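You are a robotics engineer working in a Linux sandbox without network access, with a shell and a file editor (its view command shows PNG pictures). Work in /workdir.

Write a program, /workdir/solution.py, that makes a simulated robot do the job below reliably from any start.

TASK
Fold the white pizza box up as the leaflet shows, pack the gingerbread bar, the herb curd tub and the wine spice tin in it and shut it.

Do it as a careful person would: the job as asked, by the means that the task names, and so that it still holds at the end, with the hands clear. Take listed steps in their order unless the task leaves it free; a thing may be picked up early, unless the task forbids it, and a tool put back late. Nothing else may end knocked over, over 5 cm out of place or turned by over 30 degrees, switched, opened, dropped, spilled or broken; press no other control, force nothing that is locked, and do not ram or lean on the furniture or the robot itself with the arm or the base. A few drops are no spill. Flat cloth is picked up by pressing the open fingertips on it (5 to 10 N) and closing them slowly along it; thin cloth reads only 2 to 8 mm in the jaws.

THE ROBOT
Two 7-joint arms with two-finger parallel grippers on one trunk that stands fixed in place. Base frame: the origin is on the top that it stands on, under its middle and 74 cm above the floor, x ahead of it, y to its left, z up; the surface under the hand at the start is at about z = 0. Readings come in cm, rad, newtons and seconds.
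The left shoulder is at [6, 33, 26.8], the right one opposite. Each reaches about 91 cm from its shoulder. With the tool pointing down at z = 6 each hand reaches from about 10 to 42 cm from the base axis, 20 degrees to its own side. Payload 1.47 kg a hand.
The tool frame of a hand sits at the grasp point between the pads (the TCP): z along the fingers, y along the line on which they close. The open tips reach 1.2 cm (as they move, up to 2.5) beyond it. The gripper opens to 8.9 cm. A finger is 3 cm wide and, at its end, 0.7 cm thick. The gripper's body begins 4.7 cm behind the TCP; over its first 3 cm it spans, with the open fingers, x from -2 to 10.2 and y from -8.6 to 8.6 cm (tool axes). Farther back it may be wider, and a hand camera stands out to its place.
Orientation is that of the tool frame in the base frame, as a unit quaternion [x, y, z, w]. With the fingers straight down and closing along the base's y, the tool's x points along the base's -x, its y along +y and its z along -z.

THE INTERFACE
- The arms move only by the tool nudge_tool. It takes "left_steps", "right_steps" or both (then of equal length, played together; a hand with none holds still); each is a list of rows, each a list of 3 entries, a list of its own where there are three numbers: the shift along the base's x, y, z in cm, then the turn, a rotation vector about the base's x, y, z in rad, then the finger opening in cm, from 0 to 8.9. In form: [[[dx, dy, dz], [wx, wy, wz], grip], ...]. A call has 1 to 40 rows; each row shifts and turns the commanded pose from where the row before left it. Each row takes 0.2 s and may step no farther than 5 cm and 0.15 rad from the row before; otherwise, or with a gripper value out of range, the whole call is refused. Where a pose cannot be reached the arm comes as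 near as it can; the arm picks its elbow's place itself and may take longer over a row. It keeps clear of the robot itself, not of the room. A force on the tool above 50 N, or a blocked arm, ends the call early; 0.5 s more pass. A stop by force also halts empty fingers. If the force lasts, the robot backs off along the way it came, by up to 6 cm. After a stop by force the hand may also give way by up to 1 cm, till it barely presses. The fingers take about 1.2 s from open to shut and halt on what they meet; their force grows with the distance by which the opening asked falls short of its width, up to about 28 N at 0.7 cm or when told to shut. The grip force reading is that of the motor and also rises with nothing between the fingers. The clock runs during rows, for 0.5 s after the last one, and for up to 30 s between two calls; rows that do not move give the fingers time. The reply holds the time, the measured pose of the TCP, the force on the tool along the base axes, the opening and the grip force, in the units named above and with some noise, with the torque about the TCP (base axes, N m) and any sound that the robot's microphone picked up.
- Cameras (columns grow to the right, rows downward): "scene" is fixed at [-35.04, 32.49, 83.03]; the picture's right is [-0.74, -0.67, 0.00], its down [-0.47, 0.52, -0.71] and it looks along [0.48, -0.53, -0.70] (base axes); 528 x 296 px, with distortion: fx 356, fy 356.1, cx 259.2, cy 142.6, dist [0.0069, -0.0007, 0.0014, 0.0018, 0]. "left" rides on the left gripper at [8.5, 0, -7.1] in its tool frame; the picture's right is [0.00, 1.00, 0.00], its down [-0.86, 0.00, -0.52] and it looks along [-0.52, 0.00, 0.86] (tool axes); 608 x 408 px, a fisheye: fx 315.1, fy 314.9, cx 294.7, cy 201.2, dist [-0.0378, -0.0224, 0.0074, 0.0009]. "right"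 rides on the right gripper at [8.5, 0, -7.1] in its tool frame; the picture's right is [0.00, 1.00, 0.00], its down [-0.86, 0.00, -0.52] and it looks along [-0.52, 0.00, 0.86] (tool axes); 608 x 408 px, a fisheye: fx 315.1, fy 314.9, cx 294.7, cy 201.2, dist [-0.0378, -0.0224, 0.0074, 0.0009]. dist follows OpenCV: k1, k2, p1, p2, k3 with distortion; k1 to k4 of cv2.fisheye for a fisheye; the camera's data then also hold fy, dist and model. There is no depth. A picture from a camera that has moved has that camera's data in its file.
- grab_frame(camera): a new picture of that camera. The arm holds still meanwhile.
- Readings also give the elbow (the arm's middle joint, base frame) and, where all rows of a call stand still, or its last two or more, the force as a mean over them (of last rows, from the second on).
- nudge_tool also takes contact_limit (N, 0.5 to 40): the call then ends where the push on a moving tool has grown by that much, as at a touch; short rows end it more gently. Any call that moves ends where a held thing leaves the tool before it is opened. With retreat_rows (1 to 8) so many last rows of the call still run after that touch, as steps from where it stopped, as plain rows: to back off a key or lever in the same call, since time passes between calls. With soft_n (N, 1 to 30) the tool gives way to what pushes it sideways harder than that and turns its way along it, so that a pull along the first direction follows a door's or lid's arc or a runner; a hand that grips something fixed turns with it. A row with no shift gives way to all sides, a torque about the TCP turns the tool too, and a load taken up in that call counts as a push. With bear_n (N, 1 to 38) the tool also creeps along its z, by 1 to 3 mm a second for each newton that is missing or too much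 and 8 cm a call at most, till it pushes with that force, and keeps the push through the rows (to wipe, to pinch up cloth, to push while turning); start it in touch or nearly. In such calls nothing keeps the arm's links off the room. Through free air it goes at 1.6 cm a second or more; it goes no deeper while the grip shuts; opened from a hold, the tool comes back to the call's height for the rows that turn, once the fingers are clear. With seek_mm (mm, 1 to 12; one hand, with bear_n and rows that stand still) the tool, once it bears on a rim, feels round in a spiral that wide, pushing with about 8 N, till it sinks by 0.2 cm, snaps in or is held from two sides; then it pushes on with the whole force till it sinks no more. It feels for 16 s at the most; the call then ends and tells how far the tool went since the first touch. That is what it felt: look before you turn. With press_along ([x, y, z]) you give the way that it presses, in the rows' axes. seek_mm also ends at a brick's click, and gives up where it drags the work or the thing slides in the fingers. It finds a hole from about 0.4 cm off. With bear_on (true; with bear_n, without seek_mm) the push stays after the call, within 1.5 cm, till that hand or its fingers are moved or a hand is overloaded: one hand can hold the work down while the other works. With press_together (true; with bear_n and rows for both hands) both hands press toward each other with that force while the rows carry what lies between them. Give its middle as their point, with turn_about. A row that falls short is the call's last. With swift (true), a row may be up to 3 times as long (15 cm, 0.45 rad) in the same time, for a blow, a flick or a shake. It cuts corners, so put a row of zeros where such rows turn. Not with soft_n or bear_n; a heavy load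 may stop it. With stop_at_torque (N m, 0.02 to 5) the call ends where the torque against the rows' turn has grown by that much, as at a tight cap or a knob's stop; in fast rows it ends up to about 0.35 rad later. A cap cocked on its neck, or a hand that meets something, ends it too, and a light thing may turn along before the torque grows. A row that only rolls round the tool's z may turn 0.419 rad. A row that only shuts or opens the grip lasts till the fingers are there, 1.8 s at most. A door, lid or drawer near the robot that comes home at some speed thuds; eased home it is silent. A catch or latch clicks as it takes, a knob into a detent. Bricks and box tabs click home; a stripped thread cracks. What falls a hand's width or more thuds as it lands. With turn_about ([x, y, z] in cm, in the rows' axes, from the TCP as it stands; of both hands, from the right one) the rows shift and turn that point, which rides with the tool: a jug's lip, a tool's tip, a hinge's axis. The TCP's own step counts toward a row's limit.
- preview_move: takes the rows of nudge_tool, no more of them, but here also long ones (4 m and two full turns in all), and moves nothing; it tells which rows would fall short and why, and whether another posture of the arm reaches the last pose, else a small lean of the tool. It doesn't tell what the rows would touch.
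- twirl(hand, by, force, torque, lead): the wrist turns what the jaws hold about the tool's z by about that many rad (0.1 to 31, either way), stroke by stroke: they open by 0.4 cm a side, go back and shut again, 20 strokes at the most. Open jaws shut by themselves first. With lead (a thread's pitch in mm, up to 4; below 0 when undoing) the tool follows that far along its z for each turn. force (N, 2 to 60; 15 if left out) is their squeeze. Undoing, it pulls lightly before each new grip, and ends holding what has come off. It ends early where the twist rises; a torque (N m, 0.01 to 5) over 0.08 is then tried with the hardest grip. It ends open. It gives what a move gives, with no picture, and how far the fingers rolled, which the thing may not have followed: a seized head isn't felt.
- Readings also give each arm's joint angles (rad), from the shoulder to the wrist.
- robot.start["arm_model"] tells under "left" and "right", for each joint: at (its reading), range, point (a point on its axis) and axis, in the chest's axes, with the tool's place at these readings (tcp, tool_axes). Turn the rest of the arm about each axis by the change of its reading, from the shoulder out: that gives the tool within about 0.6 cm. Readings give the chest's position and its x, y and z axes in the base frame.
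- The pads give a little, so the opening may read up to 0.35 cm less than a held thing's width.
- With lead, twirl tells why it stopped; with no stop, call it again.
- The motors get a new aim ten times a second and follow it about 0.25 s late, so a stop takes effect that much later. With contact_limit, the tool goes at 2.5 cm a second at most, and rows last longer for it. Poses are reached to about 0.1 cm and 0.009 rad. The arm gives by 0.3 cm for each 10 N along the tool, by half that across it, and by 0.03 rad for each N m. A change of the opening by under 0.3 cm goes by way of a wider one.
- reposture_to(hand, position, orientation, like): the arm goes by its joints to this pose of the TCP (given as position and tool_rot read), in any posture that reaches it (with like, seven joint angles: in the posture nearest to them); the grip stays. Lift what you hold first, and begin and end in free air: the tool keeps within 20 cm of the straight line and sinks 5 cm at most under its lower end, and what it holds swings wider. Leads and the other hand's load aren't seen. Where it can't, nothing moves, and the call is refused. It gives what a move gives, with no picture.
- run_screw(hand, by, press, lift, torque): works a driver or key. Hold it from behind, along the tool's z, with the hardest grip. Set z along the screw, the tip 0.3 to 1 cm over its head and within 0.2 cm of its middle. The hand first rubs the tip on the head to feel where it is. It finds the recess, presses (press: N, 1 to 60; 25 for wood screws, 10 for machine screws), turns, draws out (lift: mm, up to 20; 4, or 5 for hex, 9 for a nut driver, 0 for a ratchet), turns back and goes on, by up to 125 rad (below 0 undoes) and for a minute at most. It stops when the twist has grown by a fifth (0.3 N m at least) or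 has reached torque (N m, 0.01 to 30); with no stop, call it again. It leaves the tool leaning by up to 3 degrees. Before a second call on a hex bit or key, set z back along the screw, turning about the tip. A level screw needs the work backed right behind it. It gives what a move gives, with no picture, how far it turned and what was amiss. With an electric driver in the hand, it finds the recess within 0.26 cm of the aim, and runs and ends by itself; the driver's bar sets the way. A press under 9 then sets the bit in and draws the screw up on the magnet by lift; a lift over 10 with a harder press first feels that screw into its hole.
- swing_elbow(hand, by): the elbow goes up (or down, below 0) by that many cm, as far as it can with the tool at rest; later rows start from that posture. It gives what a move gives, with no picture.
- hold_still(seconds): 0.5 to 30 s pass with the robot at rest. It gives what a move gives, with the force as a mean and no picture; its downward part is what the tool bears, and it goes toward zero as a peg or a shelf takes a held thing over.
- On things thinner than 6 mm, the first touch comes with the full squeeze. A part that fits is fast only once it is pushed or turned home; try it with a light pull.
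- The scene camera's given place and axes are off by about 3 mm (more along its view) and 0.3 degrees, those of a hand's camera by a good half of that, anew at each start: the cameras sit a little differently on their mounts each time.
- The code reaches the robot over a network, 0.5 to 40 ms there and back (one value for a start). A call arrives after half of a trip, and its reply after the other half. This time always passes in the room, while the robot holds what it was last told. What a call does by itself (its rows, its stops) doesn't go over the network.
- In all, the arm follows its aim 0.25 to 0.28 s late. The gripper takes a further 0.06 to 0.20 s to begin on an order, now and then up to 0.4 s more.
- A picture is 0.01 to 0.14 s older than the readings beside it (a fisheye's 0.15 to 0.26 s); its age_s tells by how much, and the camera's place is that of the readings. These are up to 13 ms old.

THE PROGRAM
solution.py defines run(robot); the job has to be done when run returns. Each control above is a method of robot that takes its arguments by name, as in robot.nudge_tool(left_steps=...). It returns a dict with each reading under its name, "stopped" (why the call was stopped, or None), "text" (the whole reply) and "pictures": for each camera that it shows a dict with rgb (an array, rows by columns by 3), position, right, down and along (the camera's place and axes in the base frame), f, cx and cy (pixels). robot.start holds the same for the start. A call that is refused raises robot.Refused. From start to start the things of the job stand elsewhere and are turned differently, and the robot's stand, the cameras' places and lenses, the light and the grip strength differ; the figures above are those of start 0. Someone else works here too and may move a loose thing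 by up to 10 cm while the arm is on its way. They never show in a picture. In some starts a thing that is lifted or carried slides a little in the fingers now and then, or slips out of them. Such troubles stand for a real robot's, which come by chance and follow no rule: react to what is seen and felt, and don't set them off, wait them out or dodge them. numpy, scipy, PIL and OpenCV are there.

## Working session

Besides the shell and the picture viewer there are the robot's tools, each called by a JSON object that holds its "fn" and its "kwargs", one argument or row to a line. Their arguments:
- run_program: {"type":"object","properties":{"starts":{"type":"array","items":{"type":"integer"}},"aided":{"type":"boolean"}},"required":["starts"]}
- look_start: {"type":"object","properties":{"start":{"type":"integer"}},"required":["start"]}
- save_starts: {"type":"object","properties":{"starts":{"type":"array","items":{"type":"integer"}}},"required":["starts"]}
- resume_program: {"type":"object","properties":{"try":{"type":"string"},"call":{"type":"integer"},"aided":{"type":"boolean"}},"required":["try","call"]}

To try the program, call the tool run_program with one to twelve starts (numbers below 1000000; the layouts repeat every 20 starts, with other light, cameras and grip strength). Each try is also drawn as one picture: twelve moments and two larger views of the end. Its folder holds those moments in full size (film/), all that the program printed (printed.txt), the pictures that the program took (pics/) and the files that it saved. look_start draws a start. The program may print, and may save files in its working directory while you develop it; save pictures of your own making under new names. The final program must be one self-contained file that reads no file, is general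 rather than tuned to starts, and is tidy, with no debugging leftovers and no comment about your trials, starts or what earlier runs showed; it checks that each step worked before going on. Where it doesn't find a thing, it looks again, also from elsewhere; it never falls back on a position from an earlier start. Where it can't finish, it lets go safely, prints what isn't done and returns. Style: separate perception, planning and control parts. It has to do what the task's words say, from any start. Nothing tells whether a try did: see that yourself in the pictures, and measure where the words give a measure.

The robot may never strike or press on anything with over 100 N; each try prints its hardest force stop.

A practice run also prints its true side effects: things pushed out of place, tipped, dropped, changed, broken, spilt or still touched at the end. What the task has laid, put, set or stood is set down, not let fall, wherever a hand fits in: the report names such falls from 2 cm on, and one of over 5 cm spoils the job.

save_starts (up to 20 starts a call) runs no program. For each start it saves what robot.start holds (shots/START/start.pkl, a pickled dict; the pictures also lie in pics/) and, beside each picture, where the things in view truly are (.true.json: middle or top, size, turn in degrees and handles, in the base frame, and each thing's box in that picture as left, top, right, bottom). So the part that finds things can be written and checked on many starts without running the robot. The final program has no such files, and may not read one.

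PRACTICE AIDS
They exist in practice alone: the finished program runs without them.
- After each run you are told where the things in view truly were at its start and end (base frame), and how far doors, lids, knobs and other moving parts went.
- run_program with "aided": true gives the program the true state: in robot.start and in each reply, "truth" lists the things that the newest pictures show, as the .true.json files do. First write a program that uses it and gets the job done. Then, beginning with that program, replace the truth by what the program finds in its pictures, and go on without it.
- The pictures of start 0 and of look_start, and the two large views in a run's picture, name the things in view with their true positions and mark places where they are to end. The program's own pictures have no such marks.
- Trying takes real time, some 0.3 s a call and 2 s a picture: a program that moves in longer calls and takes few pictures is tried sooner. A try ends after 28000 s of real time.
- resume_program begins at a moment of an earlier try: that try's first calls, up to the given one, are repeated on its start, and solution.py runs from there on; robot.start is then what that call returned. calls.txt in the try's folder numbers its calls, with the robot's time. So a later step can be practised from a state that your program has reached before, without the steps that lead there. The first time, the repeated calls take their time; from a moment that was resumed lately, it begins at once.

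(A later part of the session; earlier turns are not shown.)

```bash
cd /workdir; ls; wc -l src/*.py; ls dev; cat src/00*.py src/10*.py
```

```text
dev
pics
runs
shots
solution.py
src
start0
tmp
   129 src/00_geometry.py
   130 src/10_robot_model.py
   230 src/20_world_model.py
   262 src/30_perception.py
   479 src/40_motions.py
   362 src/50_planner.py
   428 src/60_control.py
   221 src/70_job.py
  2241 total
base0.py
l.sh
layouts.py
lib.py
m.sh
mont.py
ov.py
per1.py
plan1.py
prim.py
rd.py
viz.py
"""Fold a pizza box from its flat blank, pack three goods in it and shut it.

The parts of this file: geometry, models, perception, motions, planning, control and the job.
Lengths are in cm, forces in N and angles in degrees, but for joint angles, which are in rad.
Poses are 4 x 4 matrices. The box frame lies under the middle of the base panel, with Y toward
the lid and Z up.
"""
import itertools
import re
from collections import namedtuple
from functools import partial

import cv2
import numpy as np
from scipy.ndimage import maximum_filter1d
from scipy.spatial.transform import Rotation

# ======================================================================================
# Geometry
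# ======================================================================================

X, Y, Z = np.eye(3)
SIGNS = (-1, 1)
HANDS = ("left", "right")


class Trouble(Exception):
    """A step did not go as it should."""


def other(hand):
    return "right" if hand == "left" else "left"


def vec(*numbers):
    return np.array(numbers, float)


def grid(*axes):
    return np.array(list(itertools.product(*axes)), float)


def length(v):
    return np.linalg.norm(v, axis=-1)


def unit(v):
    return v / np.maximum(length(v), 1e-9)[..., None]


def sin(angle):
    return np.sin(np.radians(angle))


def cos(angle):
    return np.cos(np.radians(angle))


def wrap(angle):
    return (angle + 180) % 360 - 180


def heading(angle):
    """The level direction at this angle from X."""
    return vec(cos(angle), sin(angle), 0)


def spin(axis, angle):
    """Rotation matrices about a unit axis, for one angle or an array of them."""
    cross = np.array([[0, -axis[2], axis[1]], [axis[2], 0, -axis[0]], [-axis[1], axis[0], 0]])
    angle = np.asarray(angle, float)[..., None, None]
    return np.eye(3) + sin(angle) * cross + (1 - cos(angle)) * (cross @ cross)


def pose(rotation, position):
    matrix = np.zeros(np.shape(rotation)[:-2] + (4, 4))
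    matrix[..., :3, :3], matrix[..., :3, 3], matrix[..., 3, 3] = rotation, position, 1
    return matrix


def shift(offset):
    return pose(np.eye(3), offset)


def turn_about(point, axis, angle):
    rotation = spin(axis, angle)
    return pose(rotation, point - rotation @ point)


def on_table(place):
    """Poses for places given as x, y and yaw."""
    place = np.asarray(place, float)
    return pose(spin(Z, place[..., 2]), place * (1, 1, 0))


def apply(frame, points):
    """Carries points (n x 3) by one pose or by an array of poses."""
    return points @ np.swapaxes(frame[..., :3, :3], -1, -2) + frame[..., None, :3, 3]


def difference(start, end):
    """The shift and the rotation vector (rad) that lead from one pose to another."""
    turn = Rotation.from_matrix(end[:3, :3] @ start[:3, :3].T).as_rotvec()
    return end[:3, 3] - start[:3, 3], turn


def between(start, end, count):
    """So many evenly spaced poses that follow the first one and end at the second."""
    offset, turn = difference(start, end)
    share = np.arange(1, count + 1)[:, None] / count
    return pose(Rotation.from_rotvec(share * turn).as_matrix() @ start[:3, :3],
                start[:3, 3] + share * offset)


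def stages(start, end, count):
    """So many evenly spaced tuples of numbers that follow the first and end at the second."""
    return list(np.linspace(start, end, count + 1)[1:])


def pointing(fingers, camera):
    """The tool's rotation with its fingers along one direction and its camera toward another."""
    z = unit(fingers)
    x = unit(camera - z * (camera @ z))
    return np.column_stack([x, np.cross(z, x), z])


def down(camera, lean=0 * Z):
    """The tool pointing down, its body leaning along the vector lean by as many degrees."""
    return spin(unit(np.cross(Z, lean)), length(lean)) @ pointing(-Z, camera)


# ======================================================================================
# Models: the robot
# ======================================================================================

class Way(namedtuple("Way", "pose grip")):
    """A pose of the tool with a finger opening."""

    def carried(self, frame):
        return Way(frame @ self.pose, self.grip)

    def shifted(self, offset):
        return self.carried(shift(offset))

    def backed(self, distance):
        return self.shifted(-distance * self.pose[:3, 2])

    def at_height(self, height):
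        return self.shifted((height - self.pose[2, 3]) * Z)

    def opened(self, grip):
        return Way(self.pose, grip)


PAD_HALF_WIDTH = 1.5
FINGER_THICKNESS = 0.7
CAMERA_MOUNT = (8.5, 0, -7.1)


def finger_length(grip):
    """How far the fingertips reach beyond the TCP at this opening."""
    return float(np.interp(grip, (0, 2, 4, 6, 7.5, 8.9), (2.44, 2.52, 2.43, 2.1, 1.72, 1.23)))


def tip_at(point, rotation, grip=0.0, across=0.0, along=0.0):
    """The way that puts a point of the fingertips, given in tool x and y, on a point."""
    return Way(pose(rotation, point - rotation @ (across, along, finger_length(grip))), grip)


def viewing(eye, target, top):
    """The way that puts the hand camera at eye, with a target a little above its picture's middle."""
    along = unit(target - eye)
    top = unit(top - along * (top @ along))
    rotation = pointing(cos(18) * along + sin(18) * top, top)
    return Way(pose(rotation, eye - rotation @ CAMERA_MOUNT), 0.0)


def hand_balls(grip):
    """Centres (tool frame) and radii of balls that fill the hand, for one opening or a list."""
    if np.ndim(grip):
        return np.array([hand_balls(each)[0] for each in grip]), hand_balls(0)[1]
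    gap, tip = grip / 2, finger_length(grip)
    paired = [(-0.9, gap + 0.35, tip - 0.55, 0.6), (0.9, gap + 0.35, tip - 0.55, 0.6),
              (0, gap + 0.3, -0.4, 1.5), (0, 2.0 + 0.8 * gap, -2.6, 1.3),
              (0, 4.1 + 0.74 * gap, -4.3, 1.3), (0.5, 2.2, -7.8, 3.2), (0.5, 2.0, -12.5, 3.5)]
    single = [(0, 0, -18, 4.2), (0, 0, -23.5, 4.4), (0, -4.3, -17, 1.4), (-4.2, 0, -10, 2.3),
              (8.9, 0, -8.3, 2.4), (5.5, 0, -10.5, 1.8)]
    balls = np.array([(x, s * y, z, r) for x, y, z, r in paired for s in SIGNS] + single)
    return balls[:, :3], balls[:, 3]


class Arm:
    """The kinematics of one arm, for arrays of poses or of joint angles."""

    UPPER = vec(5.25, 0, 29.3)
    FOREARM = vec(-7.75, 0, 34.25)
    WRIST_OFFSET = 7.6
    TOOL_LENGTH = 24.68
    TOOL_AT_ZERO = np.diag([-1.0, -1.0, 1.0])
    RADII = vec(4.8, 4.0, 4.0, 5.0, 5.0, 5.5, 6.0, 6.0, 6.5, 6.5, 7.0)
    BEHIND_FINGERS, BEFORE_ELBOW, WRIST = slice(6, None), slice(26), 23

    def __init__(self, model, chest):
        self.shoulder = chest + model["point"][0]
        self.sense = np.sign(model["axis"][0][2])

    def solve(self, tool):
        """Joint angles with the elbow above the shoulder's line, and whether they reach."""
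        z = tool[..., :3, 2]
        flange = tool[..., :3, 3] - self.TOOL_LENGTH * z - self.shoulder
        upper, fore = length(self.UPPER), length(self.FOREARM)
        upper_skew = np.arctan2(self.UPPER[0], self.UPPER[2])
        fore_skew = np.arctan2(-self.FOREARM[0], self.FOREARM[2])
        wrist = flange - self.WRIST_OFFSET * unit(flange * (1, 1, 0))
        for _ in range(6):
            reach = np.hypot(wrist[..., 0], wrist[..., 1])
            cosine = (length(wrist) ** 2 - upper ** 2 - fore ** 2) / (2 * upper * fore)
            bend = np.arccos(np.clip(cosine, -1, 1))
            q2 = (np.arctan2(reach, wrist[..., 2]) - upper_skew
                  - np.arctan2(fore * np.sin(bend), upper + fore * np.cos(bend)))
            q4 = bend + upper_skew + fore_skew
            azimuth = np.arctan2(wrist[..., 1], wrist[..., 0])
            axis = np.stack([np.sin(q2 + q4) * np.cos(azimuth), np.sin(q2 + q4) * np.sin(azimuth),
                             np.cos(q2 + q4)], -1)
            last = wrist
            wrist = flange - self.WRIST_OFFSET * unit(axis - z * (axis * z).sum(-1)[..., None])
        forearm = spin(Z, np.degrees(azimuth)) @ spin(Y, np.degrees(q2 + q4))
        m = np.swapaxes(forearm, -1, -2) @ tool[..., :3, :3] @ self.TOOL_AT_ZERO
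        q5 = np.arctan2(m[..., 1, 2], m[..., 0, 2])
        q6 = np.arccos(np.clip(m[..., 2, 2], -1, 1))
        q7 = np.arctan2(m[..., 2, 1], -m[..., 2, 0])
        s = self.sense
        joints = np.stack([s * azimuth, q2, 0 * q2, q4, s * q5, q6, s * q7], -1)
        return joints, (np.abs(cosine) < 0.97) & (length(wrist - last) < 0.5)

    def links(self, joints):
        """The centres of the balls that fill the arm, and the tool's pose."""
        q = np.degrees(joints)
        roll = self.sense * Z
        upper = spin(roll, q[..., 0]) @ spin(Y, q[..., 1]) @ spin(roll, q[..., 2])
        fore = upper @ spin(Y, q[..., 3])
        hand = fore @ spin(roll, q[..., 4]) @ spin(Y, q[..., 5])
        elbow = self.shoulder + upper @ self.UPPER
        wrist = elbow + fore @ self.FOREARM
        flange = wrist - self.WRIST_OFFSET * hand[..., 0]
        bulge = 6 * self.sense * Y
        centres = [flange, wrist - hand @ bulge - fore @ (8 * Z), wrist - hand @ bulge, wrist,
                   wrist - fore @ (14 * Z), wrist - fore @ (24 * Z),
                   elbow + fore @ (vec(-7, 0, 4) - 0.7 * bulge), elbow - upper @ bulge, elbow,
                   self.shoulder + upper @ (17 * Z), self.shoulder + upper @ (bulge + 2 * Z)]
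        tool = pose(hand @ spin(roll, q[..., 6]) @ self.TOOL_AT_ZERO,
                    flange + self.TOOL_LENGTH * hand[..., 2])
        return np.stack(centres, -2), tool

    def balls(self, joints, grip):
        """Centres and radii of the balls of the hand and the arm, from the fingers to the shoulder."""
        centres, tool = self.links(joints)
        hand, radii = hand_balls(grip)
        return np.concatenate([apply(tool, hand), centres], -2), np.r_[radii, self.RADII]
```

```bash
cd /workdir; cat src/20*.py
```

```text
# ======================================================================================
# Models: the box, the goods and the room
# ======================================================================================

CARD = 0.3
WALL = 4.85
LID = 16.25
SIDE_X = 8.1
EAR_Y = 8.35
END_Y = 8.65
WING_X = 7.75

FRONT = ("front wall", "wall top", "inner wall")
LID_CHAIN = ("back wall", "lid", "flap")

Panel = namedtuple("Panel", "parent hinge outward outlines")


def side_of(sx):
    return "left side" if sx < 0 else "right side"


def ear_of(sx, sy):
    return f"{'left' if sx < 0 else 'right'} {'front' if sy < 0 else 'back'} ear"


def wing_of(sx):
    return "left wing" if sx < 0 else "right wing"


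def blank():
    """The panels of the flat blank, parents first, each made of convex outlines."""
    def strip(y0, half0, y1, half1):
        return [(-half0, y0), (half0, y0), (half1, y1), (-half1, y1)]

    def mirrored(outline, sx, sy=1):
        return [(sx * x, sy * y) for x, y in outline]

    side = [(SIDE_X, -EAR_Y), (12.95, -EAR_Y), (12.95, EAR_Y), (SIDE_X, EAR_Y)]
    ear = [(8.4, EAR_Y), (12.8, EAR_Y), (12.8, 12.2), (11.8, 14), (8.4, 14)]
    tab = [(2.6, -18.8), (6.2, -18.8), (5.9, -19.1), (2.9, -19.1)]
    wing = [(WING_X, 14.2), (10.05, 16), (11.65, 18.5), (11.65, 27.7), (WING_X, 29.1)]
    panels = {
        "base": Panel(None, 0 * Y, Y, [strip(-END_Y, 8.15, END_Y, 8.15)]),
        "front wall": Panel("base", -END_Y * Y, -Y, [strip(-END_Y, 8.3, -13.5, 8.3)]),
        "wall top": Panel("front wall", -13.5 * Y, -Y, [strip(-13.5, 8.3, -14.2, 7.8)]),
        "inner wall": Panel("wall top", -14.2 * Y, -Y,
                            [strip(-14.2, 7.8, -18.8, 7.5), tab, mirrored(tab, -1)]),
        "back wall": Panel("base", END_Y * Y, Y, [strip(END_Y, 8.2, 13.5, 8.2)]),
        "lid": Panel("back wall", 13.5 * Y, Y, [strip(13.5, WING_X, 29.75, WING_X)]),
        "flap": Panel("lid", 29.75 * Y, Y, [strip(29.75, 7.15, 33.7, 6.0)])}
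    for sx in SIGNS:
        panels[side_of(sx)] = Panel("base", sx * SIDE_X * X, sx * X, [mirrored(side, sx)])
        panels[wing_of(sx)] = Panel("lid", sx * WING_X * X, sx * X, [mirrored(wing, sx)])
        for sy in SIGNS:
            panels[ear_of(sx, sy)] = Panel(side_of(sx), sy * EAR_Y * Y, sy * Y,
                                           [mirrored(ear, sx, sy)])
    return panels


PANELS = blank()
SLABS = [(name, np.array([(x, y, z) for x, y in outline for z in (0, CARD)]))
         for name, panel in PANELS.items() for outline in panel.outlines]
FOLD_AXES = {name: np.cross(panel.outward, Z) for name, panel in PANELS.items()}


class Box(namedtuple("Box", "place angles")):
    """Where the box is (x, y, yaw), and how far each panel is folded against its parent."""

    @property
    def frame(self):
        return on_table(self.place)

    @property
    def stance(self):
        return tuple(self.angles[name] for name in LID_CHAIN)

    @property
    def ajar(self):
        return 180 - sum(self.stance[:2])

    def height_of(self, name):
        """How high the underside of a panel reaches."""
        corners = np.concatenate([corners[::2] for each, corners in SLABS if each == name])
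        return apply(self.panel_frames()[name], corners)[:, 2].max()

    def folded(self, angles):
        return Box(self.place, {**self.angles, **angles})

    def panel_frames(self):
        """For each panel, the pose that takes it from the flat blank into the box frame."""
        frames = {None: np.eye(4)}
        for name, panel in PANELS.items():
            frames[name] = frames[panel.parent]
            if self.angles[name]:
                frames[name] = frames[name] @ turn_about(panel.hinge + CARD / 2 * Z,
                                                         FOLD_AXES[name], self.angles[name])
        return frames

    def solids(self):
        """The corners of each convex piece of card, in the base frame."""
        frame, frames = self.frame, self.panel_frames()
        return [apply(frame @ frames[name], corners) for name, corners in SLABS]

    def outline(self):
        """Points along the edges of all panels, in the box frame."""
        frames, points = self.panel_frames(), []
        for name, corners in SLABS:
            ring = apply(frames[name], corners[::2])
            for a, b in zip(ring, np.roll(ring, -1, 0)):
                points += stages(a, b, int(length(b - a) / 4) + 1)
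        return np.unique(np.round(points, 1), axis=0)

    def gap(self, points, ignored=()):
        """The distance of points in the box frame from the nearest panel that is off the table."""
        frames, gaps = self.panel_frames(), [np.full(points.shape[:-1], 99.0)]
        for name, corners in SLABS:
            if name not in ignored and apply(frames[name], corners)[:, 2].max() > 1:
                local = apply(np.linalg.inv(frames[name]), points)
                gaps.append(length(local - np.clip(local, corners.min(0), corners.max(0))))
        return np.min(gaps, 0)


Good = namedtuple("Good", "name length width height grasp_height berth")

BAR = Good("gingerbread bar", 10.0, 4.5, 2.0, 0.5, vec(0, 4.3, CARD))
TUB = Good("herb curd tub", 5.5, 5.5, 2.5, 0.8, vec(3.3, -2.3, CARD))
TIN = Good("wine spice tin", 5.3, 5.3, 2.2, 0.7, vec(-3.3, -2.3, CARD))
GOODS = {good.name: good for good in (BAR, TUB, TIN)}


def good_balls(good, place):
    """Centres and radii of balls that cover a good at a place."""
    ends = np.linspace(-1, 1, 3)[:, None] * (good.length - good.width) / 2
    return apply(on_table(place), ends * X + good.height / 2 * Z), np.full(3, good.width / 2 + 0.2)


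def good_rim(good):
    """Points round the underside of a good, in its own frame."""
    if good is BAR:
        return grid(np.linspace(-0.5, 0.5, 5) * good.length, (-good.width / 2, good.width / 2), [0])
    return np.array([heading(angle) for angle in range(0, 360, 45)]) * good.width / 2


def cylinder_gap(points, centre, radius, top):
    out = np.hypot(points[..., 0] - centre[0], points[..., 1] - centre[1]) - radius
    return np.hypot(np.maximum(out, 0), np.maximum(points[..., 2] - top, 0)) + np.minimum(
        np.maximum(out, points[..., 2] - top), 0)


class Room:
    """The table with the walls behind it and to its right, the leaflet and the robot's stand."""

    LEAFLET_HALF_WIDTH = 21.0
    LEAFLET_PROFILE = ((3.85, 26.5), (-9.65, 0), (9.65, 0))

    def __init__(self, table, shoulders):
        self.table = table
        self.shoulders = shoulders
        self.leaflet = None

    def on_top(self, points, margin=0.0):
        low, high = self.table
        return ((points[..., :2] > low + margin) & (points[..., :2] < high - margin)).all(-1)

    @classmethod
    def leaflet_sheets(cls, place):
        """The corners of the leaflet's printed face and of the foot that it stands on."""
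        edges = [[(s * cls.LEAFLET_HALF_WIDTH, y, z) for s in SIGNS] for y, z in cls.LEAFLET_PROFILE]
        return [apply(on_table(place), np.array(a + b)) for a, b in zip(edges, edges[1:])]

    def leaflet_gap(self, points):
        """The distance from the leaflet; until that is found, from all that is as low as it."""
        (ridge, top), (front, _), (rear, _) = self.LEAFLET_PROFILE
        above = points[..., 2] - top
        if self.leaflet is None:
            return above
        local = apply(np.linalg.inv(on_table(self.leaflet)), points)
        face = (local - front * Y) @ unit(vec(0, -top, ridge - front))
        across = np.maximum(np.maximum(face, above), local[..., 1] - rear)
        beside = np.abs(local[..., 0]) - self.LEAFLET_HALF_WIDTH
        return np.where((across > 0) & (beside > 0), np.hypot(across, beside),
                        np.maximum(across, beside))

    def wall_gap(self, points):
        low, high = self.table
        return np.minimum(high[0] - points[..., 0], points[..., 1] - low[1])

    @staticmethod
    def mast_gap(points):
        bracket = length(points - np.clip(points, (-13, -2.3, 7), (5.6, 2.3, 11.5)))
        return np.minimum(bracket, np.minimum(cylinder_gap(points, (0, 0), 4.8, 7),
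                                              cylinder_gap(points, (0, 0), 2.2, 150)))

    def pedestal_gap(self, points):
        return np.minimum(*(cylinder_gap(points, shoulder, 6.5, shoulder[2] + 5)
                            for shoulder in self.shoulders))

    def stand_balls(self):
        """Centres and radii of balls that cover the mast and the pedestals of the arms."""
        balls = [(0, 0, z, 5.8) for z in (1, 5)] + [(x, 0, 9.5, 3.6) for x in range(-12, 4, 3)]
        balls += [(0, 0, z, 2.8) for z in range(12, 90, 3)]
        balls += [(x, y, z, 7.4) for x, y, _ in self.shoulders for z in range(0, 32, 5)]
        return np.array(balls)[:, :3], np.array(balls)[:, 3]


class World:
    """All that is known of the things: the room, the box, and the places of the loose goods."""

    def __init__(self, room):
        self.room = room
        self.box = None
        self.loose = {}
        self.packed = []

    def goods(self, but=None):
        return [(GOODS[name], place) for name, place in self.loose.items() if GOODS[name] is not but]

    def berth_of(self, good):
        return np.r_[apply(self.box.frame, good.berth[None])[0, :2], self.box.place[2]]

    def clutter(self):
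        """The solids that hide the table or the box in pictures, or could be taken for the box."""
        solids = self.room.leaflet_sheets(self.room.leaflet)
        for good, place in self.goods() + [(good, self.berth_of(good)) for good in self.packed]:
            rim = 1.1 * good_rim(good)
            solids.append(apply(on_table(place), np.vstack([rim, rim + (good.height + CARD) * Z])))
        return solids
```

```bash
cd /workdir; cat src/30*.py
```

```text
# ======================================================================================
# Perception
# ======================================================================================

class View:
    """One picture with its camera, and how much each pixel looks like card and not like wood."""

    def __init__(self, picture, balls):
        self.camera = picture
        self.eye = np.array(picture["position"], float)
        self.axes = np.array([picture["right"], picture["down"], picture["along"]], float)
        self.rgb = np.asarray(picture["rgb"], np.float32)
        self.cardness = self._cardness((self.rgb.max(-1) > 45) & ~self._covered(*balls))

    def _cardness(self, usable):
        """+1 for card and -1 for wood, told by the warmth of the colour, and 0 for unknown."""
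        red, blue = self.rgb[..., 0], self.rgb[..., 2]
        warmth = (red - blue) / (red + 1)
        card = np.median(np.r_[warmth[usable & (warmth < 0.3)], 0.15])
        wooden = cv2.erode(np.float32(usable & (warmth > card + 0.2)), None)
        wood = ((cv2.GaussianBlur(wooden * warmth, (0, 0), 7) + 0.02 * 0.65)
                / (cv2.GaussianBlur(wooden, (0, 0), 7) + 0.02))
        return np.float32(usable * np.clip(((card + wood) / 2 - warmth) / (0.3 * (wood - card)), -1, 1))

    def pixels(self, points):
        x, y, z = np.moveaxis((points - self.eye) @ self.axes.T, -1, 0)
        k = self.camera["dist"]
        if self.camera["model"] == "fisheye":
            radius = np.hypot(x, y) + 1e-9
            angle = np.minimum(np.arctan2(radius, z), 1.5)
            scale = angle * np.polyval([*k[3::-1], 1], angle ** 2) / radius
            u, v = x * scale, y * scale
        else:
            u, v = (np.clip(part / np.maximum(z, 1e-3), -2, 2) for part in (x, y))
            square = u * u + v * v
            scale = np.polyval([k[4], k[1], k[0], 1], square)
            u, v = (u * scale + 2 * k[2] * u * v + k[3] * (square + 2 * u * u),
                    v * scale + 2 * k[3] * u * v + k[2] * (square + 2 * v * v))
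        return np.stack([self.camera["f"] * u + self.camera["cx"],
                         self.camera["fy"] * v + self.camera["cy"]], -1).astype(np.float32)

    def sample(self, image, points):
        """The values of an image of this view at a grid of points in the room."""
        return cv2.remap(image, self.pixels(points), None, cv2.INTER_LINEAR)

    def _covered(self, centres, radii):
        """The pixels in which one of these balls is seen."""
        mask = np.zeros(self.rgb.shape[:2], np.uint8)
        circle = np.array([heading(angle) for angle in range(0, 360, 20)])
        for centre, radius in zip(centres, radii):
            ray = centre - self.eye
            if length(ray) > 1.1 * radius and unit(ray) @ self.axes[2] > 0.1:
                spread = np.tan(np.arcsin(radius / length(ray)))
                rim = (spread * circle + Z) @ pointing(ray, self.axes[0]).T
                cv2.fillPoly(mask, [np.int32(self.pixels(self.eye + rim))], 1)
        return mask > 0


class Silhouette:
    """A view redrawn as a pinhole picture of a region, to weigh outlines of white things in it.

    Only pixels with the table behind them count, and none that show one of the masked solids.
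    """

    def __init__(self, view, room, region, pixels_per_cm, masked=()):
        middle = region.mean(0)
        self.eye, self.axes = view.eye, pointing(middle - view.eye, view.axes[0])
        self.focus = pixels_per_cm * length(middle - view.eye)
        self.area = pixels_per_cm ** -2
        self.corner = np.zeros(2)
        spots = np.clip(self._pixels(region), -1.5 * self.focus, 1.5 * self.focus)
        self.corner = spots.min(0)
        u, v = np.meshgrid(*(np.arange(a, b) for a, b in zip(self.corner, spots.max(0))))
        rays = np.stack([u, v, np.full_like(u, self.focus)], -1) @ self.axes.T
        ground = view.eye + rays * (view.eye[2] / np.maximum(-rays[..., 2:], 1e-3))
        self.weights = view.sample(view.cardness, view.eye + rays) * room.on_top(ground, 0.7)
        self.weights[cv2.dilate(self._drawn(masked), None, iterations=int(pixels_per_cm / 2)) > 0] = 0
        self.strict_weights = np.minimum(self.weights, 5 * self.weights)

    def _pixels(self, points):
        local = (points - self.eye) @ self.axes
        return self.focus * local[:, :2] / np.maximum(local[:, 2:], 1) - self.corner

    def _drawn(self, solids):
        mask = np.zeros(self.weights.shape, np.uint8)
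        for corners in solids:
            hull = cv2.convexHull(np.int32(np.round(8 * self._pixels(corners))))
            cv2.fillConvexPoly(mask, hull, 1, shift=3)
        return mask

    def agreement(self, solids, strict=False):
        """The area of card, less that of wood, within the outline of these solids (cm^2)."""
        mask = self._drawn(solids)
        weights = self.strict_weights if strict else self.weights
        return cv2.mean(weights, mask)[0] * cv2.countNonZero(mask) * self.area

    def wood_within(self, solids):
        """The share of the visible outline of these solids that shows wood."""
        inside = self.weights[self._drawn(solids) > 0]
        return (inside < -0.5).sum(), (np.abs(inside) > 0.5).sum()


def climb(score, start, steps, halvings):
    """A pattern search for a peak of score, along the given steps and ever shorter ones."""
    best, value = np.array(start, float), score(np.array(start, float))
    for halving in range(halvings + 1):
        moved = True
        while moved:
            moved = False
            for step in np.concatenate([steps, -steps]) / 2 ** halving:
                while (trial := score(best + step)) > value:
                    best, value, moved = best + step, trial, True
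    return best, value


def around(solids, margin):
    """The corners of these solids, and points a margin beyond them on all sides."""
    corners = np.concatenate(solids)
    return np.concatenate([corners + margin * way for way in (X, -X, Y, -Y)])


def plane(low, high, height, pixels_per_cm):
    """A grid of points on a level plane; rows run along y and columns along x."""
    x, y = np.meshgrid(*(np.arange(a, b, 1 / pixels_per_cm) for a, b in zip(low, high)))
    return np.stack([x, y, np.full_like(x, height)], -1)


def find_table(views):
    """The low and the high corner of the wooden top that the robot stands on."""
    points = plane((-40, -130), (110, 130), 0, 1)
    wood = np.any([view.sample(view.cardness, points) < -0.6 for view in views], 0)
    wood = cv2.morphologyEx(np.uint8(wood), cv2.MORPH_OPEN, np.ones((5, 5)))
    count, labels, stats, _ = cv2.connectedComponentsWithStats(wood)
    top = np.isin(labels, [k for k in range(1, count) if stats[k, cv2.CC_STAT_AREA] > 50])
    if not top.any():
        raise Trouble("the table is not to be seen")
    return points[top][:, :2].min(0), points[top][:, :2].max(0)


def find_white_thing(views, room, solids_at, places, masked=()):
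    """The place, near one of the given ones, at which a white thing's outline fits the views."""
    low, high = room.table
    region = grid(*zip(low, high), (0, 25))
    coarse = [Silhouette(view, room, region, 1.5, masked) for view in views]

    def score(place, strict=True):
        solids = solids_at(place)
        return sum(silhouette.agreement(solids, strict) for silhouette in coarse)

    seeds = sorted(places, key=score, reverse=True)[:12]
    best = max((climb(score, seed, np.diag([2, 2, 6]), 1) for seed in seeds), key=lambda r: r[1])[0]
    return climb(lambda place: score(place, False), best, np.diag([0.5, 0.5, 1.5]), 1)[0]


def fits(views, room, solids, masked=()):
    """Tells whether a good part of these white solids is in sight, with hardly any wood in them."""
    wood, seen = np.sum([Silhouette(view, room, around(solids, 2), 3, masked).wood_within(solids)
                         for view in views], 0)
    return seen > 1200 and wood < 0.06 * seen


def find_leaflet(views, room):
    """The place of the leaflet, which stands on the far half of the table, or None."""
    low, high = room.table
    middle = (low[0] + high[0]) / 2
    places = grid(np.arange(middle + 7, high[0] - 5, 5), np.arange(low[1] + 20, high[1] - 15, 6),
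                  (-115, -90, -65))
    place = find_white_thing(views, room, lambda p: room.leaflet_sheets(p) if p[0] > middle else [], places)
    return place if fits(views, room, room.leaflet_sheets(place)) else None


def find_box(views, room, box, masked):
    """Searches the table for a box with the given folds, and returns it at the best place."""
    low, high = room.table
    shape = Box(np.zeros(3), box.angles).solids()
    places = grid(np.arange(8, 40, 6), np.arange(low[1] + 15, high[1] - 12, 6), range(0, 360, 24))
    place = find_white_thing(views, room, lambda p: [apply(on_table(p), s) for s in shape], places, masked)
    return Box(place, box.angles)


def refit_box(views, room, guesses, doubts, masked):
    """Fits the box's place, and the angles named in doubts, starting from the likeliest guess.

    A doubt is the spread, in degrees, within which an angle is expected to be near its guess.
    """
    names, spreads = list(doubts), np.array(list(doubts.values()), float)
    region = around([s for guess in guesses for s in guess.solids()], 6)
    steps = np.diag(np.r_[0.8, 0.8, 2, np.minimum(spreads, 10)])
    for child, name in enumerate(names):
        if PANELS[name].parent in names:
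            parent = names.index(PANELS[name].parent)
            steps = np.vstack([steps, 8 * (np.eye(len(names) + 3)[3 + parent]
                                           - np.eye(len(names) + 3)[3 + child])])

    def fitted(guess, start, pixels_per_cm, scale, halvings):
        if pixels_per_cm not in silhouettes:
            silhouettes[pixels_per_cm] = [Silhouette(view, room, region, pixels_per_cm, masked)
                                          for view in views]
        expected = np.array([guess.angles[name] for name in names])

        def score(values):
            solids = Box(values[:3], {**guess.angles, **dict(zip(names, values[3:]))}).solids()
            surprise = 0.3 * (((values[3:] - expected) / spreads) ** 2).sum()
            return sum(s.agreement(solids) for s in silhouettes[pixels_per_cm]) - surprise

        start = np.r_[guess.place, expected] if start is None else start
        return (*climb(score, start, scale * steps, halvings), guess)

    silhouettes = {}
    values, _, guess = max((fitted(guess, None, 4, 1, 1) for guess in guesses), key=lambda r: r[1])
    values = fitted(guess, values, 10, 0.25, 2)[0]
    return Box(values[:3], {**guess.angles, **dict(zip(names, values[3:]))})


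def good_pattern(good, yaw, pixels_per_cm):
    """Averaging kernels for a good's top: first its coloured part, then each of its pale marks."""
    span = np.arange(-int(5.5 * pixels_per_cm), int(5.5 * pixels_per_cm) + 1) / pixels_per_cm
    x, y = np.meshgrid(span, span)
    u, v = x * cos(yaw) + y * sin(yaw), y * cos(yaw) - x * sin(yaw)
    if good is BAR:
        almonds = np.array([np.hypot((u - at) / 0.55, v / 1.0) for at in (-3, 0, 3)])
        parts = [(almonds.min(0) > 1.4) & (np.abs(u) < 4.7) & (np.abs(v) < 1.9), *(almonds < 1)]
    else:
        radius = np.hypot(u, v)
        parts = [(radius > 2.1) & (radius < good.width / 2 - 0.1), (radius > 1.2) & (radius < 1.9)]
    return [np.float32(part / part.sum()) for part in parts]


def good_likeness(good, rgb, pattern):
    """For each pixel of a top view, how much the good's top seems to be centred there."""
    red, green, blue = np.moveaxis(cv2.filter2D(rgb, -1, pattern[0]) + 10, -1, 0)
    pale = np.min([cv2.filter2D(rgb[..., 2], -1, mark) for mark in pattern[1:]], 0) + 10
    if good is TUB:
        coloured = (green > 1.05 * red) & (green > 1.2 * blue)
    elif good is TIN:
        coloured = green < 0.52 * red
    else:
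        coloured = (green > 0.45 * red) & (green < 0.7 * red) & (blue < 0.45 * red)
    return coloured * (pale - blue) / (pale + blue)


def find_good(views, good, low, high, floor=0.0):
    """The place of a good that stands at floor height between two corners, or None."""
    def peak(view, low, high, yaws, pixels_per_cm):
        points = plane(np.subtract(low, 6), np.add(high, 6), floor + good.height, pixels_per_cm)
        rgb, best = view.sample(view.rgb, points), (0, None)
        for yaw in yaws if good is BAR else [0]:
            likeness = good_likeness(good, rgb, good_pattern(good, yaw, pixels_per_cm))
            at = np.unravel_index(likeness.argmax(), likeness.shape)
            if likeness[at] > best[0]:
                best = likeness[at], vec(*points[at][:2], yaw)
        return best

    for view in sorted(views, key=lambda view: view.camera["model"] != "fisheye"):
        likeness, place = peak(view, low, high, range(0, 180, 12), 3)
        if likeness > 0.12:
            likeness, place = peak(view, place[:2], place[:2], place[2] + np.arange(-8, 9, 2), 8)
        if likeness > (0.22 if good is TUB else 0.36):
            return place
    return None
```

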